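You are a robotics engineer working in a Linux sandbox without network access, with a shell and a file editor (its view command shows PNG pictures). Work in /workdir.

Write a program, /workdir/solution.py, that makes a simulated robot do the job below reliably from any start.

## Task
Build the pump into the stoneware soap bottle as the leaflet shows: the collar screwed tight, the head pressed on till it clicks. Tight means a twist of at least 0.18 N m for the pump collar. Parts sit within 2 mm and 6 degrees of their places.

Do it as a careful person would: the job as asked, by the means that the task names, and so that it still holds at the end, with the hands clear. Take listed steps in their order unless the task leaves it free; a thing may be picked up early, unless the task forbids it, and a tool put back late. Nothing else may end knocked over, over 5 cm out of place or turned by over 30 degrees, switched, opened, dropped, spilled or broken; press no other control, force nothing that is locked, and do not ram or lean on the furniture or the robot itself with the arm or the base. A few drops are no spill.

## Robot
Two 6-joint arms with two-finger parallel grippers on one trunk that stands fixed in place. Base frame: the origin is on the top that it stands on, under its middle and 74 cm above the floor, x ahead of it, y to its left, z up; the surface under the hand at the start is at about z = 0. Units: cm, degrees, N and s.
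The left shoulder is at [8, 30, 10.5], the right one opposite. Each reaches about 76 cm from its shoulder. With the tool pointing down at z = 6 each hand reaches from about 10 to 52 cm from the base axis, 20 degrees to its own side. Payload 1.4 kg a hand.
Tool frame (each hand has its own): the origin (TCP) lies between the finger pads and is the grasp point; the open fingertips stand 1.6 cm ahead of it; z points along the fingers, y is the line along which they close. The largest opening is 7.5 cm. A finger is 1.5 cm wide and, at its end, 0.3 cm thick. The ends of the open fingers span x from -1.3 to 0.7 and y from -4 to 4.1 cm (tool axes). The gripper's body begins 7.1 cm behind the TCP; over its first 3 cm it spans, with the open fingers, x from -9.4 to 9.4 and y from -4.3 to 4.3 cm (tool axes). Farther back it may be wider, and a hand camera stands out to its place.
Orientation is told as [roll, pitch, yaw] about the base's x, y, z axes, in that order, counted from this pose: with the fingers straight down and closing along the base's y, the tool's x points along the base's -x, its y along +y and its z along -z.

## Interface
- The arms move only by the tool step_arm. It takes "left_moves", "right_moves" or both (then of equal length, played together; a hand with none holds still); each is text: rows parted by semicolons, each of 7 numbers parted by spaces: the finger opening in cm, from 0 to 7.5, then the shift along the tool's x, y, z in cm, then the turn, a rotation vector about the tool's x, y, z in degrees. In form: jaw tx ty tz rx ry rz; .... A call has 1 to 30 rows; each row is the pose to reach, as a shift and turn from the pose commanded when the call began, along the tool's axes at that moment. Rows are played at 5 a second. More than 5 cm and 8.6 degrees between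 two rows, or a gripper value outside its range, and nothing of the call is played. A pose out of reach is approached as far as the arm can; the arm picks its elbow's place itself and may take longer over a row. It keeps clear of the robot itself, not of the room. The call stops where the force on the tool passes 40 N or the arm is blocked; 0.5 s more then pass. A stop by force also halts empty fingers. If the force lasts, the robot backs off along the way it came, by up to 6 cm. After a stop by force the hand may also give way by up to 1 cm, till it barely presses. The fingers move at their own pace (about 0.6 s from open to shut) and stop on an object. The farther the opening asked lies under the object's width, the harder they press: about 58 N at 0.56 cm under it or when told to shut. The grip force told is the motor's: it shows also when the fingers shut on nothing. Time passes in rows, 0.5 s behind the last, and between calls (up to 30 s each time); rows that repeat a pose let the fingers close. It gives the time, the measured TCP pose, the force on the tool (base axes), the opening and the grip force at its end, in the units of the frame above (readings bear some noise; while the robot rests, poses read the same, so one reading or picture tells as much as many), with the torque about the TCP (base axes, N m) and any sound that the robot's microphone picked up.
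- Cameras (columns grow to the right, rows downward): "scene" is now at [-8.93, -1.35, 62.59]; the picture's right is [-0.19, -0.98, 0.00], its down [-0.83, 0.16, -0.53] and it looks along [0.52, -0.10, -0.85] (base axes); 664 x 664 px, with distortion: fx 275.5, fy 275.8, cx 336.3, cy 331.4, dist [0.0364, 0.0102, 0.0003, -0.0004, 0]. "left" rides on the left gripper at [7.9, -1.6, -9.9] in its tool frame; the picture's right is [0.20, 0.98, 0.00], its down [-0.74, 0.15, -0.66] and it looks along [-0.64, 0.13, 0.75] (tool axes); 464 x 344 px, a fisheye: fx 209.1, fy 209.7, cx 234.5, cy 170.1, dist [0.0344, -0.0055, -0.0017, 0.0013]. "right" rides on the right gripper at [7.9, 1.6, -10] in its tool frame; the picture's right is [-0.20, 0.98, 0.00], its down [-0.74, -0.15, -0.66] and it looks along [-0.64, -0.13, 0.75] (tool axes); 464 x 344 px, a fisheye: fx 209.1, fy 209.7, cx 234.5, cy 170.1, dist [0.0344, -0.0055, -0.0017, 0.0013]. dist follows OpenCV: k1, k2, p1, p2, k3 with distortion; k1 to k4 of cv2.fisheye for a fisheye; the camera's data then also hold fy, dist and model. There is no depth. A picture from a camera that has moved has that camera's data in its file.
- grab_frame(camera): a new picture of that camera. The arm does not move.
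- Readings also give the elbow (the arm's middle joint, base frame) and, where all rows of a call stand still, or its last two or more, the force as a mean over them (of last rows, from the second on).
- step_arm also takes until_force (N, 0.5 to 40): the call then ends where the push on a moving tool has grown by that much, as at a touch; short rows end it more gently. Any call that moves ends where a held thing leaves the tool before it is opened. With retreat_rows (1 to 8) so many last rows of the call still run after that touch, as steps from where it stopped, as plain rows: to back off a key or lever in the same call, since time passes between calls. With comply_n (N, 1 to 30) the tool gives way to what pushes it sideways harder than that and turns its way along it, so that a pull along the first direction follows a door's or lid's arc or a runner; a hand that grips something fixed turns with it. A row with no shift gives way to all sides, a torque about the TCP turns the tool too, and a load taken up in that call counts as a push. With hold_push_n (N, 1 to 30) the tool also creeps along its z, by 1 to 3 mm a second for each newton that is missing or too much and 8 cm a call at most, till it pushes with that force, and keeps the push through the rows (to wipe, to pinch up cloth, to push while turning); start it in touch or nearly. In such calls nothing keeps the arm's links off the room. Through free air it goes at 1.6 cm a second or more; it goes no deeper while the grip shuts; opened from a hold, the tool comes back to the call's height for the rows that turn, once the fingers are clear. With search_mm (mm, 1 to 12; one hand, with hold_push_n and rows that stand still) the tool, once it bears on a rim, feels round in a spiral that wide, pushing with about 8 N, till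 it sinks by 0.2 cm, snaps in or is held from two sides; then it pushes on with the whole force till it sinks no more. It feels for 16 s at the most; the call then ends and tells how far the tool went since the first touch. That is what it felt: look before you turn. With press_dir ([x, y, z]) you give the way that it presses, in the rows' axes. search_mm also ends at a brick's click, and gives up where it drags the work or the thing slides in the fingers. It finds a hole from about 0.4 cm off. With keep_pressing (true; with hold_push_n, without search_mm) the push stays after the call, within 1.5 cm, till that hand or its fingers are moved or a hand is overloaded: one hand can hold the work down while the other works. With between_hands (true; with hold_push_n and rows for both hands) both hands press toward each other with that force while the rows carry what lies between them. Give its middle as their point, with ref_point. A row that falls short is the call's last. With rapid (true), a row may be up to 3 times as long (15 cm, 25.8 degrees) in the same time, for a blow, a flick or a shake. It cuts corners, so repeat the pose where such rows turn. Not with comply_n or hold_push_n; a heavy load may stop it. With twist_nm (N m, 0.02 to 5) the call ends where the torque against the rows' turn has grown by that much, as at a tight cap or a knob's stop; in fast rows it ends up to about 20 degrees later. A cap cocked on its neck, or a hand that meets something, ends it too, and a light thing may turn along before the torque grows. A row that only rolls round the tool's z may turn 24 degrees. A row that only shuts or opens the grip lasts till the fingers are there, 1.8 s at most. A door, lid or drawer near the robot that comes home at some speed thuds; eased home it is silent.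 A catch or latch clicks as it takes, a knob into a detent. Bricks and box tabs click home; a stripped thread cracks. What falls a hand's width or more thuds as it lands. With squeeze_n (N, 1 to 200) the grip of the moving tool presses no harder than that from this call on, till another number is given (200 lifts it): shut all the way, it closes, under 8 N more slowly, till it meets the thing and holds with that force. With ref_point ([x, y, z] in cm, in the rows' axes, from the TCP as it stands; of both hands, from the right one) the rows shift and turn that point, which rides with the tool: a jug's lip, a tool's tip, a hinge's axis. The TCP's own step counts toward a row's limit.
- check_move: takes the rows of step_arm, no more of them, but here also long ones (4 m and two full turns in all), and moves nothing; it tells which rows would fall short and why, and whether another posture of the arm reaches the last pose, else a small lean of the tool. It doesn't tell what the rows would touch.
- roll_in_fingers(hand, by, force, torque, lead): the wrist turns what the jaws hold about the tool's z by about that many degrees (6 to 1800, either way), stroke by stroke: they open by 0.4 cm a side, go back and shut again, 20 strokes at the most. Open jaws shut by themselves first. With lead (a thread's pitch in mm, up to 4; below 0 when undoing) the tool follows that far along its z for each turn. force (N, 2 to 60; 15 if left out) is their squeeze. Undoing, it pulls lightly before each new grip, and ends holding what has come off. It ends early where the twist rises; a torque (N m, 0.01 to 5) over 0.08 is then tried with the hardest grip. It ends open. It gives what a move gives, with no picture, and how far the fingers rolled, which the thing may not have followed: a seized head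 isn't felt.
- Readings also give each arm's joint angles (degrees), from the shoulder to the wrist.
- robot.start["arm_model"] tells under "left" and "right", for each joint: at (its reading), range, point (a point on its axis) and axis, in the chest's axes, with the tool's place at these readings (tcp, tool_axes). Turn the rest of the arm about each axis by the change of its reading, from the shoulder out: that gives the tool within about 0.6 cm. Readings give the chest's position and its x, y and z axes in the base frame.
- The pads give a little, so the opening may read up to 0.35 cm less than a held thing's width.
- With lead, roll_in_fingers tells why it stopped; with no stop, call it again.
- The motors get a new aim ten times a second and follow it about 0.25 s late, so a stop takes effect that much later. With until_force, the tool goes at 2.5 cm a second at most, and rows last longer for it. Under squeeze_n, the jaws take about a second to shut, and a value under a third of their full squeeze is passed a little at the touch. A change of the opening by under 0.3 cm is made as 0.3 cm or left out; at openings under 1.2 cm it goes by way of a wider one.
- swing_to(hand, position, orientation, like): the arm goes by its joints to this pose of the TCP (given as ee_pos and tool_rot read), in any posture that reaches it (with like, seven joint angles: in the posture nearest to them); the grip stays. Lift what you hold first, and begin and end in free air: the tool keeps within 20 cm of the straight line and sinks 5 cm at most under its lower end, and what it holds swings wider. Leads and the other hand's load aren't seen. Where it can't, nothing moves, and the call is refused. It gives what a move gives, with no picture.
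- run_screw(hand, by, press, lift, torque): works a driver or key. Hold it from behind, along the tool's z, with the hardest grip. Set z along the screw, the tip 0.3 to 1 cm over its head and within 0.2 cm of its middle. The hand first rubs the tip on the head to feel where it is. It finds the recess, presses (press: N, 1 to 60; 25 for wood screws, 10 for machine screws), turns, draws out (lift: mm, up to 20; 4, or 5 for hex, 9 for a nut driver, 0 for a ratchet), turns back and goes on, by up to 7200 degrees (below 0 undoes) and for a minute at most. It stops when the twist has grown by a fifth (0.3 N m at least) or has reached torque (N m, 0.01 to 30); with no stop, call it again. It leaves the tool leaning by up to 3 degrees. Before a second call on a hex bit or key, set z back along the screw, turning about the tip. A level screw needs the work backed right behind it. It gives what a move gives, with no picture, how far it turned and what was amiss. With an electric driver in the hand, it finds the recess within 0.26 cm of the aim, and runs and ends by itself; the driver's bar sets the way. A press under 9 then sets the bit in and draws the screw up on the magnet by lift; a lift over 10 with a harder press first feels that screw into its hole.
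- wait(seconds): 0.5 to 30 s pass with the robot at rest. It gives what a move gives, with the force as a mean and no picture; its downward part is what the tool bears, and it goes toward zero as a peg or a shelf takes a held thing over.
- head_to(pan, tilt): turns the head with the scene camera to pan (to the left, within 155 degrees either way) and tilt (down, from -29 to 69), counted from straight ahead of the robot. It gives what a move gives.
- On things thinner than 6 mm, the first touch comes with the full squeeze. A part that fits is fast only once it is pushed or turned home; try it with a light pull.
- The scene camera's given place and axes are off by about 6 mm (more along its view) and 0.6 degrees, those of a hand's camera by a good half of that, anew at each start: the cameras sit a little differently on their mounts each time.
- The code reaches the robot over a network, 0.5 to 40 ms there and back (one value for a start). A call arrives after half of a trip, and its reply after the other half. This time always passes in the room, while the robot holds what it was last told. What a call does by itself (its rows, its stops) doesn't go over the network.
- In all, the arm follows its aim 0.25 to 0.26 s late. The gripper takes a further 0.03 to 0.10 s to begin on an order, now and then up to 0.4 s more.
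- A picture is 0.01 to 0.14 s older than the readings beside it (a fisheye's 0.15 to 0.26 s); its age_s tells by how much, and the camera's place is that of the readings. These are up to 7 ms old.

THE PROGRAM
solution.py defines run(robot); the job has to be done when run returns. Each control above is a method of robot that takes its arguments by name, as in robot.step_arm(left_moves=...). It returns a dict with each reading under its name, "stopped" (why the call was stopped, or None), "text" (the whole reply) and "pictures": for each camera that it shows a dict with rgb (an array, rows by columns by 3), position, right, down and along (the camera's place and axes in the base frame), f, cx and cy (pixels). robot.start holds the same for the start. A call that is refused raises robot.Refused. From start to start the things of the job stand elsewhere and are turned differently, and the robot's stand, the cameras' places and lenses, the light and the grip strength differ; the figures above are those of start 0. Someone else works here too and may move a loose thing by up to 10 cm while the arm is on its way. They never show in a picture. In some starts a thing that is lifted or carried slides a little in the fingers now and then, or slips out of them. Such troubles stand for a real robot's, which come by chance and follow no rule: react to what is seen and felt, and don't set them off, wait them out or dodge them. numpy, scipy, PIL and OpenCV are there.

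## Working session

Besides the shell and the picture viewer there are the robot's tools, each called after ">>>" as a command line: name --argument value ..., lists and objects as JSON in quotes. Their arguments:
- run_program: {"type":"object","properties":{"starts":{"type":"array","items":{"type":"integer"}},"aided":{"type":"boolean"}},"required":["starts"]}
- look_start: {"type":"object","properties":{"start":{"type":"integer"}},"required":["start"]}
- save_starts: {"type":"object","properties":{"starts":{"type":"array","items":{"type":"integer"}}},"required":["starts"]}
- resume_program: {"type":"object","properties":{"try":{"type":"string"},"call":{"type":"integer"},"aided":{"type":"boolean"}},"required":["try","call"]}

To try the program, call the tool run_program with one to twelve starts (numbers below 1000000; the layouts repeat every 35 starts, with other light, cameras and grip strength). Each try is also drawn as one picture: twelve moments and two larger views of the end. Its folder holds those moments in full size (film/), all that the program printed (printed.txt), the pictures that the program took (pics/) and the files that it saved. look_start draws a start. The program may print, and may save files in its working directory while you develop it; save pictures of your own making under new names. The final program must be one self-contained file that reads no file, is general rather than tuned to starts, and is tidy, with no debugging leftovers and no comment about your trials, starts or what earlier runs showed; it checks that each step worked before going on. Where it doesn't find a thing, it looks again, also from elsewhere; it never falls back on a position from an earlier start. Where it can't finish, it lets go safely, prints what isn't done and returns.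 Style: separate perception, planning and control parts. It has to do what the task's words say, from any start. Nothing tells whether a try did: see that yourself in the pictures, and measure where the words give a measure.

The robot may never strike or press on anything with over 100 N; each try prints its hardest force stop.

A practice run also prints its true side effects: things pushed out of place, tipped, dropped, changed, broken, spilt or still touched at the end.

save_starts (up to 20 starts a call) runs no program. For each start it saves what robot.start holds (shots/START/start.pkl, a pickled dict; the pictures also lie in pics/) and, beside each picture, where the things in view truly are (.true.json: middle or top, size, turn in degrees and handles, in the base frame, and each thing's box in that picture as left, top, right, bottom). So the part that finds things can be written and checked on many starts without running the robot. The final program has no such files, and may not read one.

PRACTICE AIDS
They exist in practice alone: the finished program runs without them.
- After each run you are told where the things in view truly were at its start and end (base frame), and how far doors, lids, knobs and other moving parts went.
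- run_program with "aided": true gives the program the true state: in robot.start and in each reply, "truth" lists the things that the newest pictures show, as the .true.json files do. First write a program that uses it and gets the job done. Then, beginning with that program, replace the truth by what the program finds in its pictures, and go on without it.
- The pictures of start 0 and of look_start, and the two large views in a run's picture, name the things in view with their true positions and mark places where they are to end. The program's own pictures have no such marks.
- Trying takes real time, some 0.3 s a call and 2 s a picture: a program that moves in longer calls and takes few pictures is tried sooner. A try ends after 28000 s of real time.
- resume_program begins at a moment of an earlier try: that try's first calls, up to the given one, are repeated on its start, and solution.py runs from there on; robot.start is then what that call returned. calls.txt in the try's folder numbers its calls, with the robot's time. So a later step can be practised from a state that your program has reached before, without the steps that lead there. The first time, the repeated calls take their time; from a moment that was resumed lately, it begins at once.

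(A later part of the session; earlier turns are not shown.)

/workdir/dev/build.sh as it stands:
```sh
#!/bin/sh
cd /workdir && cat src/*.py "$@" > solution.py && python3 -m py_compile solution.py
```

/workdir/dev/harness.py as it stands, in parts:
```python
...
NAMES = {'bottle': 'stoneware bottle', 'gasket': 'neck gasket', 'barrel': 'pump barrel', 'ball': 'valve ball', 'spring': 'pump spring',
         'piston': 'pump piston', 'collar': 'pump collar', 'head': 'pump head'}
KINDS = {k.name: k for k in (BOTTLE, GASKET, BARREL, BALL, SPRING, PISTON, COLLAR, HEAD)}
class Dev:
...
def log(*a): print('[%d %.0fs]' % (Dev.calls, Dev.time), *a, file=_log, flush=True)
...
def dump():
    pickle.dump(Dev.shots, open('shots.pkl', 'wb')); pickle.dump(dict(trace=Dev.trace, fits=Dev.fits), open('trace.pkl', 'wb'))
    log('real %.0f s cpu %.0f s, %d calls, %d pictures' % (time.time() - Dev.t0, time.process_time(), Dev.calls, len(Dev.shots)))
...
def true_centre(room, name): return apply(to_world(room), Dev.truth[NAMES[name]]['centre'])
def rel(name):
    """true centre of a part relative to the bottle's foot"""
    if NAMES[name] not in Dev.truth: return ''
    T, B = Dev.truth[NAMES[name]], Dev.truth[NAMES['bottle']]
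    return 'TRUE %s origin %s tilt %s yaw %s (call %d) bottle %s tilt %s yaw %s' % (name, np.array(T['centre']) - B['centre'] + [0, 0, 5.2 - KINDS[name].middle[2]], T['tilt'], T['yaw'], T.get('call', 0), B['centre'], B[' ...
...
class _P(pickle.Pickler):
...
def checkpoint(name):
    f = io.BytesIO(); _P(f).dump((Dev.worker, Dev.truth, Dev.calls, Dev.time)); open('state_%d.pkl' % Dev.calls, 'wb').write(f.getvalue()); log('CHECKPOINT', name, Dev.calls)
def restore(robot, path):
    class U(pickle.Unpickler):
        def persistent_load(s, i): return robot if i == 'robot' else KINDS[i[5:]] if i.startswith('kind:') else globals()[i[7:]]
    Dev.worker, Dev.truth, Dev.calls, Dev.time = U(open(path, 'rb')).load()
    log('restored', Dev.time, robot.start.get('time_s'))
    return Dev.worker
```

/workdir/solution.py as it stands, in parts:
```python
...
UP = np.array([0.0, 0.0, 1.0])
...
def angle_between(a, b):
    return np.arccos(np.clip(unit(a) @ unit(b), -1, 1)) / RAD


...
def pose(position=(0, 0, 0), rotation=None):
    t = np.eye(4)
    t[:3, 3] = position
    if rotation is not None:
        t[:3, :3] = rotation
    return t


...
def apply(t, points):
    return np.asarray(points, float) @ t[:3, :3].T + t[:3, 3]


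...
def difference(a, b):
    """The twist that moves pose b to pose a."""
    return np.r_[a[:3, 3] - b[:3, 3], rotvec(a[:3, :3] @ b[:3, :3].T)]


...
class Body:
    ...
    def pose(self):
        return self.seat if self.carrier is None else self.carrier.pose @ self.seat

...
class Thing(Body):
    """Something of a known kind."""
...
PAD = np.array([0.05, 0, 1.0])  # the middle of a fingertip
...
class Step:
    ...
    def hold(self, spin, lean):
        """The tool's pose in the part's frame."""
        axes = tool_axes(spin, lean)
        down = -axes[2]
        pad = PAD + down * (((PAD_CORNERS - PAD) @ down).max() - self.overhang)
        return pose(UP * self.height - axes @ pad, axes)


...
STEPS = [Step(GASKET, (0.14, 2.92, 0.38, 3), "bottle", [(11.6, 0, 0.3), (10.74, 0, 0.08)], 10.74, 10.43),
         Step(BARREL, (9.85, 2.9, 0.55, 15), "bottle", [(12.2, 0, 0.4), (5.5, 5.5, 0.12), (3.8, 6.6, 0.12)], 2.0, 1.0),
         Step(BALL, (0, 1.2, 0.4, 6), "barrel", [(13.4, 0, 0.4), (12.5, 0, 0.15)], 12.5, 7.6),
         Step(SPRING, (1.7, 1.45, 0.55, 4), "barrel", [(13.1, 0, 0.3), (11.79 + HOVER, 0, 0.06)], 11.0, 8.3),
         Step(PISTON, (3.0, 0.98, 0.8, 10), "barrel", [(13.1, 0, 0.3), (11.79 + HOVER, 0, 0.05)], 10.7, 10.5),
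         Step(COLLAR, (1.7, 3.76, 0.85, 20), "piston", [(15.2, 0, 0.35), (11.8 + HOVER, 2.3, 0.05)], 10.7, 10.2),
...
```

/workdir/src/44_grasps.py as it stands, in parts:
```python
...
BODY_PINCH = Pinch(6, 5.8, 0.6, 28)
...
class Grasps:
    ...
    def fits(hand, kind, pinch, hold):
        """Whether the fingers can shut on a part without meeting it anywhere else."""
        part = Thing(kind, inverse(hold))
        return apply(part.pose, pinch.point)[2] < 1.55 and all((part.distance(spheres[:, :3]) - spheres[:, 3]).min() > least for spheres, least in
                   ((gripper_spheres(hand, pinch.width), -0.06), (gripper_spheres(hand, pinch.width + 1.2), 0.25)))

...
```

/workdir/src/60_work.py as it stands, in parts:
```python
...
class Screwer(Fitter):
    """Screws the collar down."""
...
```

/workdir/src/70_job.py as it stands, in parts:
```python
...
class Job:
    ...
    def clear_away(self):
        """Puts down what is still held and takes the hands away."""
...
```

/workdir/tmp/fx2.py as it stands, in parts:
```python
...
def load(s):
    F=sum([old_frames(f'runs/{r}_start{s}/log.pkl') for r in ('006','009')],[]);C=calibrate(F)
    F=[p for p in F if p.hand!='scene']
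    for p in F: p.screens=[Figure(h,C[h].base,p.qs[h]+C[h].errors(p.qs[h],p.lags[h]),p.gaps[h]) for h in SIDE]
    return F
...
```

```bash
cd /workdir && cat dev/harness.py dev/truth.py dev/core.py dev/lg.sh tmp/f3.py tmp/f1.py
```

```text
import pickle, time, traceback, os, io
np.set_printoptions(precision=2, suppress=True, linewidth=220)
NAMES = {'bottle': 'stoneware bottle', 'gasket': 'neck gasket', 'barrel': 'pump barrel', 'ball': 'valve ball', 'spring': 'pump spring',
         'piston': 'pump piston', 'collar': 'pump collar', 'head': 'pump head'}
KINDS = {k.name: k for k in (BOTTLE, GASKET, BARREL, BALL, SPRING, PISTON, COLLAR, HEAD)}
class Dev:
    truth = {}; shots = []; calls = 0; tag = None; t0 = time.time(); time = 0; worker = None; pictures = []; trace = []; fits = []; reply = None
_log = open('log.txt', 'w')
def log(*a): print('[%d %.0fs]' % (Dev.calls, Dev.time), *a, file=_log, flush=True)
_call = Link.call
def call(self, name, **kw):
    r = _call(self, name, **kw)
    if r is None: log('REFUSED', name, {k: v for k, v in kw.items() if 'moves' not in k}); return r
    Dev.calls += 1; Dev.time = r.get('time_s', Dev.time); Dev.reply = r
    for t in r.get('truth', []): Dev.truth[t['name']] = dict(t, call=Dev.calls)
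    odd = [l for l in r['text'].split('\n') if l and not l.startswith(('time_s', 'left', 'right', 'chest', 'head pan')) or 'reach' in l]
    if name != 'grab_frame':
        if r['stopped'] or odd: log('NOTE', name, r['stopped'], odd)
        Dev.trace.append((Dev.calls, name, {h: (a.command, a.reading, a.force, a.moment, a.gap) for h, a in self.arms.items()}))
    return r
Link.call = call
_develop = Eyes.develop
def develop(self, camera, data):
    p = _develop(self, camera, data)
    p.index = len(Dev.shots); Dev.pictures = Dev.pictures[-30:] + [p]
    Dev.shots.append(dict(camera=camera, data={k: v for k, v in data.items() if k != 'rgb'}, png=cv2.imencode('.png', data['rgb'][..., ::-1])[1], pose=p.pose, cov=p.cov, tag=Dev.tag, call=Dev.calls,
        arms={h: dict(base=a.base, angles=a.angles, gap=a.gap, reading=a.reading, lag=a.lag, mount=a.calibration.mount, held=a.held and a.held.kind.name, grasp=a.held and a.held.seat) for h, a in self.arms.items()},
        truth=dict(Dev.truth), board=self.room.board.pose, things={n: t.pose for n, t in self.room.things.items()}, built=list(self.room.built), support=self.room.board.support * self.room.board.points))
    return p
Eyes.develop = develop
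def dump():
    pickle.dump(Dev.shots, open('shots.pkl', 'wb')); pickle.dump(dict(trace=Dev.trace, fits=Dev.fits), open('trace.pkl', 'wb'))
    log('real %.0f s cpu %.0f s, %d calls, %d pictures' % (time.time() - Dev.t0, time.process_time(), Dev.calls, len(Dev.shots)))
def to_world(room):
    B = Dev.truth['blue work board']
    return room.board.pose @ inverse(pose([*B['centre'][:2], 0], rot_z(B['yaw'] + 90)))
def true_centre(room, name): return apply(to_world(room), Dev.truth[NAMES[name]]['centre'])
def rel(name):
    """true centre of a part relative to the bottle's foot"""
    if NAMES[name] not in Dev.truth: return ''
    T, B = Dev.truth[NAMES[name]], Dev.truth[NAMES['bottle']]
    return 'TRUE %s origin %s tilt %s yaw %s (call %d) bottle %s tilt %s yaw %s' % (name, np.array(T['centre']) - B['centre'] + [0, 0, 5.2 - KINDS[name].middle[2]], T['tilt'], T['yaw'], T.get('call', 0), B['centre'], B['tilt'], B['yaw'])
def note(what, *a):
    W = Dev.worker
    if what == 'measured':
        things, pictures = a
        Dev.fits.append(dict(things=[(t.kind.name, t.pose, t.cov) for t in things], pictures=[(p.index, p.pose) for p in pictures]))
        log('  measured #%d pics' % (len(Dev.fits) - 1), [p.index for p in pictures], *['| %s %.2f/%d tilt %.1f err %s' % (t.kind.name, t.support, t.points, angle_between(t.axis, UP),
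            apply(t.pose, t.kind.middle) - true_centre(W.room, t.kind.name) if NAMES.get(t.kind.name) in Dev.truth else '') for t in things])
    elif what in ('before grip', 'gripped', 'lifted'):
        step, arm, tool = a
        log(what, step.name, 'pad off', apply(arm.tool, PAD) - apply(tool, PAD), 'gap', arm.gap, 'q', arm.angles.round(0), 'lag', arm.lag)
    elif what.startswith('gate'):
        step, arm, goal, off = a
        log(what, step.name, 'off', off, 'turn', difference(arm.tool, goal)[3:], 'gap', arm.gap, rel(step.name))
    elif what in ('dipped', 'stroke'):
        step, arm, *rest = a
        log(what, step.name, np.array(rest), 'lag', arm.lag, rel(step.name))
    else: log(what, *a)
class _P(pickle.Pickler):
    def persistent_id(s, o):
        if o is Dev.worker.link.robot: return 'robot'
        if isinstance(o, Kind) and o.name in KINDS: return 'kind:' + o.name
        if isinstance(o, type) or callable(o) and hasattr(o, '__code__'):
            if globals().get(o.__name__) is o: return 'global:' + o.__name__
def checkpoint(name):
    f = io.BytesIO(); _P(f).dump((Dev.worker, Dev.truth, Dev.calls, Dev.time)); open('state_%d.pkl' % Dev.calls, 'wb').write(f.getvalue()); log('CHECKPOINT', name, Dev.calls)
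def restore(robot, path):
    class U(pickle.Unpickler):
        def persistent_load(s, i): return robot if i == 'robot' else KINDS[i[5:]] if i.startswith('kind:') else globals()[i[7:]]
    Dev.worker, Dev.truth, Dev.calls, Dev.time = U(open(path, 'rb')).load()
    log('restored', Dev.time, robot.start.get('time_s'))
    return Dev.worker
def truth_thing(name, T, W, pictures, others=()):
    """A Thing from the practice truth; ambiguous turns are settled by the pictures."""
    K = KINDS[name]; c = apply(W, T['centre']); mid = K.middle
    if T['tilt'] < 3 and name != 'head': return Thing(K, pose(c - mid), spread(.15, 1))
    cands = []
    if name == 'head':
        for az in (range(0, 360, 30) if 3 < T['tilt'] < 177 else [0]):
            Rm = rot(rot_z(az)[:, 0] * T['tilt'])
            for sp in range(0, 360, 30 if T['tilt'] > 20 else 90):
                R = Rm @ rot_z(T['yaw'] + sp) if T['tilt'] < 177 else rot_z(T['yaw'] + sp) @ Rm
                if T['tilt'] <= 20 or abs(wrap(4 * (heading(R[:, 0]) - T['yaw']))) < 60: cands.append(W[:3, :3] @ R)
    else:
        cands = [W[:3, :3] @ rot_z(T['yaw'] + az) @ rot_y(T['tilt']) for az in range(0, 360, 90 if T['tilt'] > 70 else 30)]
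    P = sorted([p for p in pictures if p.sees(c[None]).all()], key=lambda p: np.linalg.norm(p.eye - c))[:3]
    best = None
    for R in cands:
        at = pose(c - R @ mid, R)
        lowest = apply(at, K.shell)[:, 2].min()
        if name == 'head' and lowest < -.35: continue
        t = Thing(K, at, spread(.2, 5))
        if not P: return t
        fit([t], [copy.copy(p) for p in P], (5, 3, 2), others)
        if best is None or t.support > best.support: best = t
    return best
import glob,pickle,sys,time,os
for f in sorted(glob.glob('/workdir/src/*.py')): exec(compile(open(f).read(),f,'exec'))
np.set_printoptions(precision=2,suppress=True,linewidth=200)
sys.path.insert(0,'/workdir/dev')
from mont import mont
from scipy.spatial.transform import Rotation as _Rot
def old_frames(path):
    L=pickle.load(open(path,'rb'));out=[];T={}
    for n,kw,d in L:
        for t in d.get('truth',[]): T[t['name']]=t
        if n=='grab_frame':
            h=kw['camera'];p=Picture(d['pictures'][h]);p.hand=h;p.truth=dict(T);p.tag=d.get('tag');s=d['state']
            p.qs={a:backward(a,pose(s[a+'_ee_pos'],_Rot.from_euler('xyz',s[a+'_tool_rot'],degrees=True).as_matrix()@TOOL_DOWN)) for a in SIDE}
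            p.lags={a:backward(a,pose(*d['cmd'][a]))-p.qs[a] for a in SIDE};p.gaps={a:s[a+'_finger_gap'] for a in SIDE}
            out.append(p)
    return out
def true_board(T):
    B=T['blue work board'];return Thing(BOARD,pose([*B['centre'][:2],0],rot_z(B['yaw']+90)),spread(0,0))
def dots(im,uv,s,col=(0,255,0),r=10):
    for u in uv:
        if np.abs(u).max()<5000: cv2.circle(im,tuple(np.round(((u+.5)*s-.5)*16).astype(int)),r,col,-1,cv2.LINE_AA,4)
def big(p,s,gamma=1.): return cv2.resize((255*(p.rgb[...,::-1]/255)**gamma).astype(np.uint8),None,fx=s,fy=s,interpolation=cv2.INTER_CUBIC)
def rect(p,tgt,half,px=400,up=(0,0,1.),plane=None,gamma=1.):
    d=unit(np.array(tgt)-p.eye)
    if plane is None: r=unit(np.cross(d,up));u=np.cross(r,d)
    else: r,u=map(np.array,plane)
    s=(np.arange(px)+.5)/px*2-1
    uv=p.project(tgt+half*(s[None,:,None]*r-s[:,None,None]*u)).astype(np.float32)
    im=cv2.remap((255*(p.rgb[...,::-1]/255)**gamma).astype(np.uint8),uv[...,0],uv[...,1],cv2.INTER_CUBIC)
    n=np.cross(r,u)
    def to(X):
        v=X-p.eye;Y=p.eye+v*(((tgt-p.eye)@n)/(v@n))[:,None]-tgt
        return (np.stack([Y@r,-Y@u],1)/half+1)/2*px-.5
    return im,to
NAMES = {'bottle': 'stoneware bottle', 'gasket': 'neck gasket', 'barrel': 'pump barrel', 'ball': 'valve ball', 'spring': 'pump spring',
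         'piston': 'pump piston', 'collar': 'pump collar', 'head': 'pump head'}
KINDS = {k.name: k for k in (BOTTLE, GASKET, BARREL, BALL, SPRING, PISTON, COLLAR, HEAD)}
def rundir(r):
    return r if '/' in str(r) else sorted(glob.glob('/workdir/runs/%s'%r) or glob.glob('/workdir/runs/%s*'%r))[-1]
def shots(run,want=None):
    out=[]
    for i,s in enumerate(pickle.load(open(rundir(run)+'/shots.pkl','rb'))):
        if want and not want(i,s): continue
        d=dict(s['data'],rgb=cv2.imdecode(s['png'],1)[...,::-1]);p=Picture(d);p.raw=d;p.given=p.pose;p.pose,p.cov=s['pose'],s['cov'];p.s=s;p.camera=s['camera'];p.tag=s['tag'];p.index=i
        p.screens=[Figure(h,a['base'],a['angles'],a['gap']) for h,a in s['arms'].items()]
        if p.camera!='scene': p.tool=p.pose@inverse(s['arms'][p.camera]['mount'])
        p.board=Thing(BOARD,s['board'],spread(0,0));p.truth=s['truth'];out.append(p)
    return out
def to_world(p):
    B=p.truth['blue work board'];return p.board.pose@inverse(pose([*B['centre'][:2],0],rot_z(B['yaw']+90)))
def true_centre(p,name): return apply(to_world(p),p.truth[NAMES[name]]['centre'])
def edges_drawn(p,things,s=2,reach=2,gamma=.9):
    im=big(p,s,gamma)
    for t in things:
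        X,N=t.outline(p,[o for o in things if o is not t and o.kind.opaque]);off,cl=find_edges(p,t.kind,X,N,reach);uv=p.project(X);ok=(abs(off)<.9)&(cl>.3)
        dots(im,uv[ok],s,(0,255,0),16);dots(im,uv[~ok&(cl>.3)],s,(0,0,255),16);dots(im,uv[cl<=.3],s,(0,255,255),12)
    return im
def label(im,t): cv2.putText(im,str(t),(4,16),0,.55,(0,0,0),4);return cv2.putText(im,str(t),(4,16),0,.55,(0,255,255),1)
class FakeLink:
    def __init__(s,p):
        d={}
        for h in SIDE:
            q=p.s['arms'][h]['reading'];t=forward(h,q);k=SIDE[h]
            d.update({h+'_joint angles':np.array([-k*q[0],q[1],0,q[2]+90,q[3],k*q[4]+90,-k*q[5]]),h+'_ee_pos':t[:3,3],h+'_tool_rot':_Rot.from_matrix(t[:3,:3]@TOOL_DOWN).as_euler('xyz',degrees=True),h+'_finger_gap':7.5,h+'_contact_force':[0]*3,h+'_moment':[0]*3})
        s.arms={h:Arm(s,h,d) for h in SIDE}
def replay(P,verbose=False):
    L=FakeLink(P[0]);E=Eyes(L);E.room=Room(P[0].board);out=[];err={h:[] for h in SIDE}
    if 'bottle' in P[0].s['things']: E.room.things['bottle']=Thing(BOTTLE,P[0].s['things']['bottle'])
    for p in P:
        for h,a in L.arms.items():
            d=p.s['arms'][h];a.reading=d['reading'];a.command=d['reading']+d['lag'];a.gap=d['gap'];a.update()
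        if p.camera!='scene': a=L.arms[p.camera];e,cov=a.calibration.camera(a.reading,a.lag)
        q=E.develop(p.camera,p.raw);q.s=p.s;q.tag=p.tag;q.index=p.index;q.board=p.board;q.truth=p.truth;q.raw=p.raw;out.append(q)
        if p.camera!='scene':
            if p.tag in('start','rest'):E.learn_fingers(q)
            d=difference(q.pose,e);err[p.camera].append(d)
            if verbose: print(p.index,p.camera,p.tag,d,np.sqrt(np.diag(cov)),E.room.board.points,'%.2f'%E.room.board.support)
    return out,L,err
def fitview(run,ks,half=3.2,px=380,at=None):
    F=pickle.load(open(rundir(run)+'/trace.pkl','rb'))['fits'];out=[]
    for k in ks:
        f=F[k];P={p.index:p for p in shots(run,lambda i,s:i in [j for j,_ in f['pictures']])}
        T=[Thing(KINDS[n],t,c) for n,t,c in f['things']]
        for j,at_ in f['pictures']:
            p=P[j];p.pose=at_;b=[t for t in T if t.kind is BOTTLE]
            c=apply(b[0].pose,[0,0,11.2]) if b else apply(T[0].pose,T[0].kind.middle)
            im,to=rect(p,c,half,px,gamma=.8)
            for t,col in zip(T,[(0,0,255),(0,255,0),(255,0,255),(255,255,0)]):
                X,N=t.outline(p,[o for o in T if o is not t and o.kind.opaque])
                if len(X):dots(im,to(X),1,col,12)
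            out.append(label(im,'#%d %s %.0fcm'%(k,p.camera,np.linalg.norm(p.eye-c))))
    return out

def find_edges(p,kind,X,N,reach):
    class T:
        def outline(s,a,b): return X,N
        def carriers(s): return []
    t=T();t.kind=kind
    return Edges(t,p,reach).nearest(0,reach)
def edge_rates(picture, points, normals, origin):
    scale = picture.focal[0] / np.linalg.norm(points - picture.eye, axis=1, keepdims=True)
    return np.hstack([normals, np.cross(points - origin, normals) * RAD]) * scale
#!/bin/sh
# lg.sh run [grep -v pattern]
grep -v "${2:-measured\|CHECK\|before grip}" /workdir/runs/$1*/log.txt | sed 's/ (call [0-9]*)//; s/  */ /g; s/\[ /[/g; s/ \]/]/g' | cut -c1-${3:-210}
import sys; sys.path.insert(0,'/workdir/dev')
from core import *
import core
N={};RV=[]
def nt(w,*a):
    if w=='found':N[a[0]]=a[1]
    if w=='rival':RV.append('(%.2f t%.0f s%.2f)'%(a[1].score,angle_between(a[2].axis,UP),a[2].support))
core.note=nt
F=None
for r in sys.argv[1:]:
    A=shots(r,lambda i,s:i<45);P=[p for p in A if p.tag=='survey'];P=[p for h in SIDE for p in [p for p in P if p.camera==h][:3]];sc=[p for p in A if p.camera=='scene'][:2][-1]
    L=FakeLink(A[0]);E=Eyes(L);room=E.room=Room(A[0].board);F=F or Finder(E);F.eyes=E;F.room=room;F.latest={}
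    t=time.time();F.find_leaflet(sc);F.find(BOTTLE,[sc]);o=r[4:]
    room.things['ball']=Thing(BALL,pose(apply(room.board.pose,BALL_SEAT)));room.things['gasket']=Thing(GASKET,pose(apply(room.board.pose,GASKET_SEAT)))
    def rep(k,p):
        th=room.things[k.name];e=np.linalg.norm(apply(th.pose,k.middle)-true_centre(p,k.name))
        return '%.1f%s t%.0f/%.0f'%(e,'!!' if e>1.5 else '',angle_between(th.axis,UP),p.truth[NAMES[k.name]]['tilt'])
    for k in LOOKS:
        if k.name in room.things: continue
        o+=' | %s %.2f %s'%(k.name[:3],N[k.name].fit,rep(k,P[-1])) if F.find(k,[sc]+P) else ' | %s NONE'%k.name[:3]
    print(o,'%.1fs'%(time.time()-t))
    for k in list(LOOKS)[1:]:
        th=room.things.get(k.name)
        if not th: continue
        m=apply(th.pose,k.middle);C=sorted([p for p in A if p.camera!='scene' and p.sees(apply(th.pose,k.shell)).mean()>.9 and np.linalg.norm(p.eye-m)<20 and p.tag not in('gasket','barrel')],key=lambda p:np.linalg.norm(p.eye-m))[:2]
        o=''
        for n in range(1,len(C)+1):
            RV.clear();s=F.confirm(th,C[:n]);o+=' %.0fcm %s %s %s;'%(np.linalg.norm(C[n-1].eye-m),s,rep(k,C[0]),''.join(RV) if len(RV)>1 else 's%.2f'%th.support)
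            if s:break
        if o:print('     ',k.name,o,'fill %.2f %.2f'%F.fill(th,C[:1]))
import sys; sys.path.insert(0,'/workdir/dev')
from core import *
import core
core.note=lambda *a: N.__setitem__(a[1],a[2])
for s in map(int,sys.argv[1:]):
    st=pickle.load(open('/workdir/shots/%d/start.pkl'%s,'rb'));import json
    T={t['name']:t for t in (lambda j:j if isinstance(j,list) else j['things'])(json.load(open('/workdir/shots/%d/pics/000_scene.true.json'%s)))}
    class R: start=st
    L=Link(R);E=Eyes(L);p=Picture(st['pictures']['scene']);p.screens=[a.standing for a in L.arms.values()]
    room=E.room=Room(E.find_board(p));p=E.develop('scene',st['pictures']['scene']);p.truth=T;p.board=room.board;F=Finder(E) if s==int(sys.argv[1]) else F;F.eyes=E;F.room=room;F.latest={};N={}
    t=time.time();F.find_leaflet(p);lf=T['soap pump leaflet'];c=apply(inverse(room.leaflet),apply(to_world(p),[*(np.array(lf['centre'][:2])-9.65*rot_z(lf['yaw']+90)[:2,0]),0]))
    o='%2d leaf %.1f'%(s,c[0])
    room.things['ball']=Thing(BALL,pose(apply(room.board.pose,BALL_SEAT)));room.things['gasket']=Thing(GASKET,pose(apply(room.board.pose,GASKET_SEAT)))
    for k in LOOKS:
        if k.name in room.things: continue
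        if F.find(k,[p]):
            th=room.things[k.name];e=np.linalg.norm(apply(th.pose,k.middle)-true_centre(p,k.name));dt=angle_between(th.axis,UP)-T[NAMES[k.name]]['tilt']
            o+=' | %s %.2f %.1f%s%s'%(k.name[:3],N[k.name].fit,e,'!!' if e>1.5 else '',' t%.0f'%dt if abs(dt)>25 else '')
        else: o+=' | %s NONE'%k.name[:3]
    print(o,'%.1fs'%(time.time()-t),'fill %.2f %.2f'%F.fill(room.things['bottle'],[p]))
```

```bash
cd /workdir && python3 - <<'E'
s=open('dev/harness.py').read()
a=s.index("def note(what, *a):"); b=s.index("class _P(")
s=s[:a]+'''def err(t):
    W = Dev.worker
    if NAMES.get(t.kind.name) not in Dev.truth or 'blue work board' not in Dev.truth: return ''
    T = Dev.truth[NAMES[t.kind.name]]
    return 'err %s%s' % (apply(t.pose, t.kind.middle) - true_centre(Dev.job.room, t.kind.name), ' T%.0f' % T['tilt'] if T['tilt'] > 1 else '')
def note(what, *a):
    if what == 'measured':
        things, pictures = a
        Dev.fits.append(dict(things=[(t.kind.name, t.pose, t.cov) for t in things], pictures=[(p.index, p.pose) for p in pictures]))
        log('  measured #%d pics' % (len(Dev.fits) - 1), [p.index for p in pictures], *['| %s %.2f/%d t%.1f %s' % (t.kind.name, t.support, t.points, angle_between(t.axis, UP), err(t)) for t in things])
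    elif what in ('before grip', 'gripped', 'lifted'):
        step, arm, tool = a
        log(what, step.name, 'pad off', apply(arm.tool, PAD) - apply(tool, PAD), 'gap', arm.gap, 'q', arm.angles.round(0), 'lag', arm.lag)
    elif what == 'gate':
        step, arm, goal, off = a
        log(what, step.name, 'off', off, 'turn', difference(arm.tool, goal)[3:], 'gap', arm.gap, rel(step.name))
    elif what in ('dipped', 'stroke'):
        step, arm, *rest = a
        log(what, step.name, np.array(rest), 'lag', arm.lag, rel(step.name))
    elif what == 'way':
        step, way = a
        log('WAY', step.name, 'cost %.1f' % way.cost, way.hand, 'spare' if way.pinch is step.spare else step.pinches.index(way.pinch), 'lean %.0f' % angle_between(way.hold[:3, 2], -UP), 'open', way.opening, 'cpu %.0f' % time.process_time())
    elif what == 'found':
        name, m = a
        log('found', name, *(['NONE'] if m.pose is None else ['fit %.2f at' % m.fit, m.pose[:3, 3], 't%.0f' % angle_between(m.pose[:3, 2], UP), err(Thing(KINDS[name], m.pose))]))
    elif what == 'rival':
        name, m, t = a
        log('  rival', name, 'score %.2f fit %.2f t%.0f -> t%.0f support %.2f' % (m.score, m.fit, angle_between(m.pose[:3, 2], UP), angle_between(t.axis, UP), t.support))
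    elif what == 'seat':
        log('SEAT', a[0].name, np.array(a[1:]), rel(a[0].name))
    elif what == 'inside':
        log('inside', a[0].name, 'pic', len(Dev.shots) - 1, *a[1:], rel(a[0].name))
    elif what == 'tighten':
        turn, twist, other, arm, holder, start = a
        log('  tighten turn %.1f twist %.3f holder %.3f' % (turn, twist, other), 'read %.1f' % -difference(arm.tool, start)[5], 'F', arm.force, holder.force, 'M', arm.moment, holder.moment)
    elif what == 'tightening':
        log('TIGHTENING', a[0], a[1][:3, 3], a[1][:3, 2])
    else: log(what, *[round(x, 2) if isinstance(x, float) else x for x in a])
_print = print
def print(*a, **k):
    _print(*a, **k)
    if 'file' not in k: log('SAYS', *a)
_build = Job.build
def build(self, step):
    Dev.tag = step.name; Dev.worker = self.worker; checkpoint(step.name); _build(self, step)
Job.build = build
_screw = Screwer.screw
def screw(self, step):
    Dev.tag = 'screw'; checkpoint('screw'); _screw(self, step)
Screwer.screw = screw
_tighten = Screwer.tighten
def tighten(self, step):
    Dev.tag = 'tighten'; checkpoint('tighten'); return _tighten(self, step)
Screwer.tighten = tighten
_survey = Job.survey
def survey(self, arm):
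    tag, Dev.tag = Dev.tag, 'survey'; r = _survey(self, arm); Dev.tag = tag; return r
Job.survey = survey
def run(robot):
    try:
        if robot.start.get('time_s', 0) > 1:
            job = restore(robot, RESUME)
            try:
                for step in STEPS:
                    if step.name in job.to_do: job.build(step)
            except Trouble as trouble: print(trouble)
            job.clear_away(); print('to do', job.to_do)
        else:
            for t in robot.start.get('truth', []): Dev.truth[t['name']] = dict(t, call=0)
            Dev.job = Job(robot); Dev.job.run()
    except Exception:
        log(traceback.format_exc()); _print(traceback.format_exc()[-700:])
    finally:
        for n in KINDS: log('END', rel(n))
        dump()
'''+s[b:]
s=s.replace("if o is Dev.worker.link.robot: return 'robot'","if o is Dev.job.link.robot: return 'robot'\n        if isinstance(o, (Step, Pinch)) and o in SHARED: return 'shared:%d' % SHARED.index(o)\n        if isinstance(o, Backdrop): return 'none'")
s=s.replace("class _P(","SHARED = STEPS + [p for s in STEPS for p in (*s.pinches, s.spare)] + [BODY_PINCH]\nclass _P(")
s=s.replace(".dump((Dev.worker, Dev.truth",".dump((Dev.job, Dev.truth").replace("Dev.worker, Dev.truth, Dev.calls, Dev.time = U(open(path, 'rb')).load()","Dev.job, Dev.truth, Dev.calls, Dev.time = U(open(path, 'rb')).load(); Dev.worker = Dev.job.worker; Dev.job.finder.latest = {}")
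s=s.replace("return robot if i == 'robot' else","return robot if i == 'robot' else None if i == 'none' else SHARED[int(i[7:])] if i.startswith('shared:') else")
s=s.replace("    return Dev.worker\n","    return Dev.job\n").replace("worker = None;","worker = job = None;")
open('dev/harness.py','w').write(s)
E
sed -i '0,/^Match = namedtuple("Match", "score fit pose")$/{//d}' src/36_finder.py; grep -n "Match = " src/36_finder.py; sh dev/build.sh dev/harness.py && python3 -m pyflakes solution.py 2>&1 | head; python3 -c "import pylint" ; ls runs | tail -5
```

```text
160:Match = namedtuple("Match", "score fit pose")
python3.13: No module named pyflakes
016_start20
016_start8
017_start8
018_start8
019_start8Traceback (most recent call last):
  File "<string>", line 1, in <module>
    import pylint
ModuleNotFoundError: No module named 'pylint'
```

>>> run_program --starts '[8,20]' --aided true

```text
start 8: the program ran to its end; ended at 1158 s after 757 calls; force stops 0; side effects: none; picture: runs/020_start8/film.png
truly, at the start (base frame, cm): stoneware bottle middle [34.4, -3.1, 6.4], turned -141.0 degrees; neck gasket middle [22.5, 4.5, 2.3], turned -90.0 degrees; pump barrel middle [32.2, 14.2, 2.2], turned -43.0 degrees; valve ball middle [22.0, -11.0, 2.9], turned -90.0 degrees; pump spring middle [25.8, 19.3, 1.1], turned -46.0 degrees; pump piston middle [26.9, -13.5, 3.0], turned -60.0 degrees; pump collar middle [20.8, 14.1, 2.7], turned 156.0 degrees; pump head middle [40.8, -14.4, 2.3], turned -121.0 degrees; salts carton middle [49.5, 55.5, 1.0], turned -175.0 degrees; soap pump leaflet middle [58.7, 3.9, 13.3], turned -96.0 degrees; blue work board middle [28.0, -3.0, 2.4], turned -90.0 degrees; nail brush middle [61.0, 55.5, 1.1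], turned 170.0 degrees; lavender soap middle [49.0, 63.5, 1.1], turned 175.0 degrees; balm tin middle [60.5, 63.5, 1.0], turned 90.0 degrees; gift box leaflet middle [30.1, 70.0, 13.3], turned 90.0 degrees
truly, at the end (base frame, cm): stoneware bottle middle [34.0, -3.4, 6.4], turned -143.0 degrees; pump piston middle [34.0, -3.3, 13.4], turned -96.0 degrees; pump collar middle [34.0, -3.4, 11.9], turned 70.0 degrees; pump head middle [34.4, -1.8, 15.3], turned 163.0 degrees; blue work board middle [28.0, -3.0, 2.4], turned -90.0 degrees; salts carton middle [49.5, 55.5, 1.0], turned -175.0 degrees; gift box leaflet middle [30.1, 70.0, 13.3], turned 90.0 degrees; upper deck middle [13.5, 65.0, 1.0], turned -90.0 degrees; soap pump leaflet middle [58.7, 3.9, 13.3], turned -96.0 degrees; lavender soap middle [49.0, 63.5, 1.1], turned 175.0 degrees
the barrel slipped out of the fingers
The pump is built.

start 20: the program ran to its end; ended at 1195 s after 700 calls; force stops 0; side effects: none; picture: runs/020_start20/film.png
truly, at the start (base frame, cm): stoneware bottle middle [39.5, 7.6, 6.4], turned 45.0 degrees; neck gasket middle [28.4, 10.9, 2.3], turned -93.0 degrees; pump barrel middle [27.0, 19.5, 2.2], turned -9.0 degrees; valve ball middle [27.1, -4.6, 2.9], turned -93.0 degrees; pump spring middle [22.8, -7.5, 2.3], turned 8.0 degrees; pump piston middle [30.0, 1.8, 3.0], turned 144.0 degrees; pump collar middle [26.5, -19.0, 1.5], turned 53.0 degrees; pump head middle [31.7, -9.2, 2.3], turned 157.0 degrees; blue work board middle [33.5, 3.1, 2.4], turned -93.0 degrees; soap pump leaflet middle [63.7, 7.4, 13.3], turned -95.0 degrees; salts carton middle [54.5, 60.5, 1.0], turned -175.0 degrees; nail brush middle [66.0, 60.5,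 1.1], turned 170.0 degrees; lavender soap middle [54.0, 68.5, 1.1], turned 175.0 degrees
truly, at the end (base frame, cm): stoneware bottle middle [39.5, 8.0, 6.4], turned 32.0 degrees; pump piston middle [39.5, 8.0, 13.4], turned 41.0 degrees; pump collar middle [39.5, 8.0, 11.9], turned 30.0 degrees; pump head middle [38.8, 9.4, 15.3], turned -149.0 degrees; blue work board middle [33.5, 3.1, 2.4], turned -93.0 degrees; upper deck middle [18.5, 70.0, 1.0], turned -90.0 degrees; salts carton middle [54.5, 60.5, 1.0], turned -175.0 degrees
The pump is built.
```

```bash
cd /workdir && grep -v "measured\|CHECK\|before grip\|^.*gate\|tighten turn" runs/020_start8/log.txt | sed 's/ (call [0-9]*)//; s/  */ /g; s/\[ /[/g; s/ \]/]/g' | cut -c1-200
```

```text
[0 0s] found bottle fit 0.83 at [34.36 -2.56 1.] t0 err [-0.05 -0.04 -0.2]
[13 12s] found barrel fit 0.78 at [35.34 19.08 2.19] t87 err [-0.2 0.2 0.23] T84
[13 12s] found collar fit 0.80 at [20.18 14.61 1.41] t7 err [-0.32 0.14 0.16]
[13 12s] found head fit 0.69 at [42.92 -14.67 0.18] t4 err [0.72 -0.21 -0.91]
[13 12s] found piston fit 0.77 at [26.68 -12.86 1.19] t3 err [-0.24 0.07 -0.02]
[13 12s] found spring fit 0.82 at [25.31 19.89 0.] t4 err [-0.29 0.16 0.]
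[37 57s] found barrel fit 0.74 at [35.69 18.73 1.77] t85 err [0.02 -0.01 0.05] T84
[37 57s] found collar fit 0.78 at [20.62 14.73 1.23] t2 err [0. 0.17 -0.01]
[37 57s] found head fit 0.75 at [42.35 -14.5 1.25] t4 err [0.06 0.06 -0.03]
[37 57s] found piston fit 0.76 at [27.04 -12.93 1.17] t1 err [0.02 0.03 -0.04]
[37 57s] found spring fit 0.74 at [25.57 20.04 0.01] t5 err [0.05 0.19 0.01]
[40 68s] fill gasket 0.89187425 0.27667108
[40 68s] WAY gasket cost 0.2 right 0 lean 15 open 4.22 cpu 20
[47 84s] fill gasket 0.81601423 0.31670684
[50 90s] gripped gasket pad off [-0.03 0.05 -0.13] gap 2.92 q [66. 25. 2. 58. 14. -69.] lag [-0.14 0.86 0.13 -0.53 0.29 -0.16]
[74 123s] SEAT gasket [0.07 -0.07 0.7] TRUE gasket origin [0. 0. 10.46] tilt 0 yaw 150.0 bottle [34.4, -3.1, 6.4] tilt 0 yaw -141.0
[79 132s] rival barrel score 11.47 fit 0.77 t84 -> t84 support 0.84
[82 138s] rival barrel score 22.10 fit 0.77 t85 -> t84 support 0.84
[82 138s] WAY barrel cost 0.7 left 0 lean 60 open 4.2 cpu 29
[87 148s] fill barrel 0.9964331 0.970855
[90 155s] gripped barrel pad off [0.03 0.07 -0.05] gap 2.83 q [-62. 20. 20. 64. 21. 69.] lag [0.08 0.79 0.09 -0.1 0.73 0.19]
[94 165s] SAYS the barrel slipped out of the fingers
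[103 176s] found barrel fit 0.77 at [23.28 35.29 0.42] t84 err [-0.09 0.07 0.01] T84
[106 179s] rival barrel score 13.98 fit 0.76 t85 -> t85 support 0.87
[109 184s] rival barrel score 26.22 fit 0.75 t83 -> t84 support 0.89
[109 184s] WAY barrel cost 0.4 left 0 lean 83 open 4.2 cpu 34
[113 193s] fill barrel 0.99270326 0.9808951
[117 200s] gripped barrel pad off [-0.02 -0.06 0.07] gap 2.89 q [-12. 6. 31. 58. -3. 42.] lag [0.05 -1.03 0.04 -0.31 -0.19 0.68]
[142 227s] SEAT barrel [0.01 -0.02 0.22] TRUE barrel origin [0. -0.1 1.] tilt 0 yaw 76.0 bottle [34.4, -3.1, 6.4] tilt 0 yaw -141.0
[146 237s] inside barrel pic 76 TRUE barrel origin [0. -0.1 1.] tilt 0 yaw 76.0 bottle [34.4, -3.1, 6.4] tilt 0 yaw -141.0
[151 245s] fill ball 0.486593 0.21523637
[151 245s] WAY ball cost 0.2 right 0 lean 15 open 2.5 cpu 45
[155 253s] fill ball 0.5833272 0.33584586
[165 269s] gripped ball pad off [-0.07 -0. -0.07] gap 1.11 q [51. -5. 37. 50. -10. 52.] lag [0.51 -1.17 0.14 -0.25 -0.38 0.21]
[187 308s] inside ball pic 93 TRUE ball origin [0.1 -0.1 7.6] tilt 156 yaw -78.0 bottle [34.4, -3.1, 6.4] tilt 0 yaw -141.0
[192 321s] rival spring score 3.00 fit 0.79 t9 -> t0 support 0.81
[192 321s] rival spring score 2.88 fit 0.76 t84 -> t85 support 0.54
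[192 321s] WAY spring cost 0.3 left 0 lean 23 open 2.75 cpu 55
[196 327s] fill spring 0.9852556 0.9673907
[199 333s] gripped spring pad off [0.03 0. -0.09] gap 1.43 q [-33. -19. 52. 40. 13. -33.] lag [0.27 0.35 0.09 -0.63 0.21 -0.2]
[218 361s] dipped spring [-0.37] lag [-0.04 1.62 -0.26 0.06 0.17 0.11] TRUE spring origin [0.2 -0.1 11.5] tilt 1 yaw -129.0 bottle [34.4, -3.1, 6.4] tilt 0 yaw -141.0
[224 373s] inside spring pic 111 TRUE spring origin [0.1 0. 8.3] tilt 0 yaw -133.0 bottle [34.4, -3.1, 6.4] tilt 0 yaw -141.0
[229 385s] rival piston score 3.66 fit 0.78 t7 -> t0 support 0.92
[229 385s] WAY piston cost 0.3 right 0 lean 23 open 2.2800000000000002 cpu 67
[233 391s] fill piston 0.99531823 0.9283619
[237 398s] gripped piston pad off [0.03 -0.08 0.07] gap 0.92 q [39. -12. 42. 38. 2. -2.] lag [0.51 0.12 0.08 -0.2 -0.19 -0.51]
[287 447s] dipped piston [-0.05] lag [-0.08 1.57 -0.02 -0.09 0.12 -0.02] TRUE piston origin [-0.1 0.2 11.81] tilt 3 yaw -86.0 bottle [34.4, -3.1, 6.4] tilt 0 yaw -141.0
[332 490s] dipped piston [-0.04] lag [-0.07 1.55 -0.17 0.01 0.12 0.03] TRUE piston origin [0. 0.2 11.81] tilt 3 yaw -85.0 bottle [34.4, -3.1, 6.4] tilt 0 yaw -141.0
[374 526s] dipped piston [-0.68] lag [-0.07 0.74 -0.18 -0.02 0.08 -0.22] TRUE piston origin [0.1 0.1 11.21] tilt 4 yaw -86.0 bottle [34.4, -3.1, 6.4] tilt 0 yaw -141.0
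[379 533s] SEAT piston [0.01 -0.15 0.87] TRUE piston origin [0. 0.1 10.51] tilt 0 yaw -85.0 bottle [34.4, -3.1, 6.4] tilt 0 yaw -141.0
[384 544s] rival collar score 11.51 fit 0.78 t176 -> t180 support 0.54
[384 544s] rival collar score 11.16 fit 0.76 t8 -> t0 support 0.63
[384 544s] rival collar score 10.91 fit 0.75 t100 -> t103 support 0.29
[387 551s] rival collar score 22.40 fit 0.77 t7 -> t0 support 0.55
[387 551s] rival collar score 21.29 fit 0.73 t178 -> t180 support 0.36
[387 551s] WAY collar cost 0.3 right 0 lean 23 open 5.06 cpu 94
[394 570s] fill collar 0.9849772 0.8965462
[399 579s] gripped collar pad off [-0.02 0.09 0.01] gap 3.73 q [71. 34. -8. 43. 8. -15.] lag [-0. -0.16 -0.05 -1.15 0. 0.03]
[453 647s] dipped collar [-0.8] lag [-0.07 0.53 -0.15 0.02 0.15 -0.3] TRUE collar origin [-0.1 0.2 11.04] tilt 1 yaw 82.0 bottle [34.4, -3.1, 6.4] tilt 0 yaw -141.0
[458 653s] SEAT collar [0.01 -0.01 0.86] TRUE collar origin [0. 0. 10.14] tilt 0 yaw 81.0 bottle [34.4, -3.1, 6.4] tilt 0 yaw -141.0
[465 668s] stroke collar [10.1] lag [-0.34 0.47 0.23 -0.55 0.74 -1.] TRUE collar origin [0. 0. 10.14] tilt 0 yaw 81.0 bottle [34.4, -3.1, 6.4] tilt 0 yaw -141.0
[474 688s] stroke collar [10.] lag [-0.25 0.73 -1.35 0.5 0.47 -0.99] TRUE collar origin [0. 0. 10.04] tilt 0 yaw -40.0 bottle [34.4, -3.1, 6.4] tilt 0 yaw -141.0
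[485 710s] stroke collar [9.89] lag [-0.21 0.63 -1.22 0.48 0.57 -0.98] TRUE collar origin [0. 0. 9.93] tilt 0 yaw -161.0 bottle [34.4, -3.1, 6.4] tilt 0 yaw -142.0
[494 728s] stroke collar [9.82] lag [-0.26 0.82 -1.42 0.62 0.83 -1.01] TRUE collar origin [0. 0. 9.84] tilt 0 yaw 79.0 bottle [34.4, -3.1, 6.4] tilt 0 yaw -142.0
[506 751s] stroke collar [9.71] lag [-0.15 0.69 -1.25 0.47 0.31 -0.8] TRUE collar origin [0. 0. 9.73] tilt 0 yaw -43.0 bottle [34.3, -3.1, 6.4] tilt 0 yaw -143.0
[516 772s] stroke collar [9.6] lag [-0.2 0.84 -1.32 0.43 0.49 -0.89] TRUE collar origin [0. 0. 9.64] tilt 0 yaw -163.0 bottle [34.3, -3.1, 6.4] tilt 0 yaw -143.0
[525 790s] stroke collar [9.52] lag [-0.38 0.85 -1.37 0.55 0.72 -1.11] TRUE collar origin [0. 0. 9.54] tilt 0 yaw 77.0 bottle [34.3, -3.1, 6.4] tilt 0 yaw -144.0
[534 808s] stroke collar [9.43] lag [-0.32 0.81 -1.49 0.62 0.43 -1.22] TRUE collar origin [0. 0. 9.43] tilt 0 yaw -43.0 bottle [34.3, -3.1, 6.4] tilt 0 yaw -144.0
[544 829s] stroke collar [9.32] lag [-0.38 0.67 -1.3 0.26 0.7 -0.99] TRUE collar origin [0. 0. 9.34] tilt 0 yaw -164.0 bottle [34.3, -3.1, 6.4] tilt 0 yaw -144.0
[554 844s] stroke collar [9.28] lag [-0.23 0.89 -1.6 0.66 0.43 -0.73] TRUE collar origin [0. 0. 9.34] tilt 0 yaw 149.0 bottle [34.3, -3.2, 6.4] tilt 0 yaw -145.0
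[555 846s] TIGHTENING Strokes(cost=np.float64(2.186710407585454), hand='left', lean=np.int64(60), spin=np.int64(300), angle=30) [34.63 -3.45 8.73] [-0.21 0.79 -0.57]
[576 880s] stroke collar [9.29] lag [-0.04 -0.85 0.61 -0.93 0.33 -0.57] TRUE collar origin [0. 0. 9.34] tilt 0 yaw 149.0 bottle [34.3, -3.1, 6.4] tilt 0 yaw -145.0
[599 924s] stroke collar [9.23] lag [-0.06 -1.02 0.86 -1.17 0.37 -0.58] TRUE collar origin [0. 0. 9.34] tilt 0 yaw 119.0 bottle [34.2, -3.2, 6.4] tilt 0 yaw -144.0
[622 969s] stroke collar [9.21] lag [-0.2 -1.18 0.99 -1.3 0.57 -0.71] TRUE collar origin [0. 0. 9.23] tilt 0 yaw 88.0 bottle [34.2, -3.3, 6.4] tilt 0 yaw -144.0
[664 1033s] stroke collar [9.24] lag [0.53 -0.99 0.79 0.7 -1.02 1.02] TRUE collar origin [0. 0. 9.23] tilt 0 yaw 70.0 bottle [34.0, -3.4, 6.4] tilt 0 yaw -143.0
[669 1044s] rival head score 6.89 fit 0.80 t3 -> t1 support 0.67
[669 1044s] rival head score 6.13 fit 0.73 t91 -> t92 support 0.40
[669 1044s] WAY head cost 0.3 right 0 lean 23 open 3.8600000000000003 cpu 135
[673 1053s] fill head 0.97487056 0.8449048
[676 1059s] gripped head pad off [0.06 -0. 0.04] gap 2.51 q [19. 25. 4. 59. 23. -84.] lag [0.57 0.12 -0.08 -0.65 -0.09 -0.23]
[740 1132s] dipped head [-0.5] lag [0.1 2.99 1.55 1.58 0.61 -0.01] TRUE head origin [0.4 1.7 13.5] tilt 3 yaw 163.0 bottle [34.0, -3.4, 6.4] tilt 0 yaw -143.0
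[742 1134s] pressed [-0.4 -2. 12.7] 13.37
[743 1136s] pressed [-0.8 -1.3 15.6] 13.31
[744 1137s] pressed [-1.3 -0.7 18.3] 13.2
[745 1138s] NOTE step_arm None ['heard: snap']
[751 1145s] SEAT head [0.03 0.05 2.2] TRUE head origin [0.4 1.6 13.] tilt 3 yaw 163.0 bottle [34.0, -3.4, 6.4] tilt 0 yaw -143.0
[757 1158s] SAYS The pump is built.
[757 1158s] END TRUE bottle origin [0. 0. 0.] tilt 0 yaw -143.0 bottle [34.0, -3.4, 6.4] tilt 0 yaw -143.0
[757 1158s] END TRUE gasket origin [0.4 0.3 10.46] tilt 0 yaw 150.0 bottle [34.0, -3.4, 6.4] tilt 0 yaw -143.0
[757 1158s] END TRUE barrel origin [0.4 0.3 1.] tilt 0 yaw 77.0 bottle [34.0, -3.4, 6.4] tilt 0 yaw -143.0
[757 1158s] END TRUE ball origin [0.5 0.2 7.6] tilt 160 yaw -80.0 bottle [34.0, -3.4, 6.4] tilt 0 yaw -143.0
[757 1158s] END TRUE spring origin [0.5 0.3 8.3] tilt 0 yaw -133.0 bottle [34.0, -3.4, 6.4] tilt 0 yaw -143.0
[757 1158s] END TRUE piston origin [0. 0.1 10.41] tilt 0 yaw -96.0 bottle [34.0, -3.4, 6.4] tilt 0 yaw -143.0
[757 1158s] END TRUE collar origin [0. 0. 9.23] tilt 0 yaw 70.0 bottle [34.0, -3.4, 6.4] tilt 0 yaw -143.0
[757 1158s] END TRUE head origin [0.4 1.6 13.] tilt 3 yaw 163.0 bottle [34.0, -3.4, 6.4] tilt 0 yaw -143.0
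[757 1158s] real 2329 s cpu 147 s, 757 calls, 277 pictures
```

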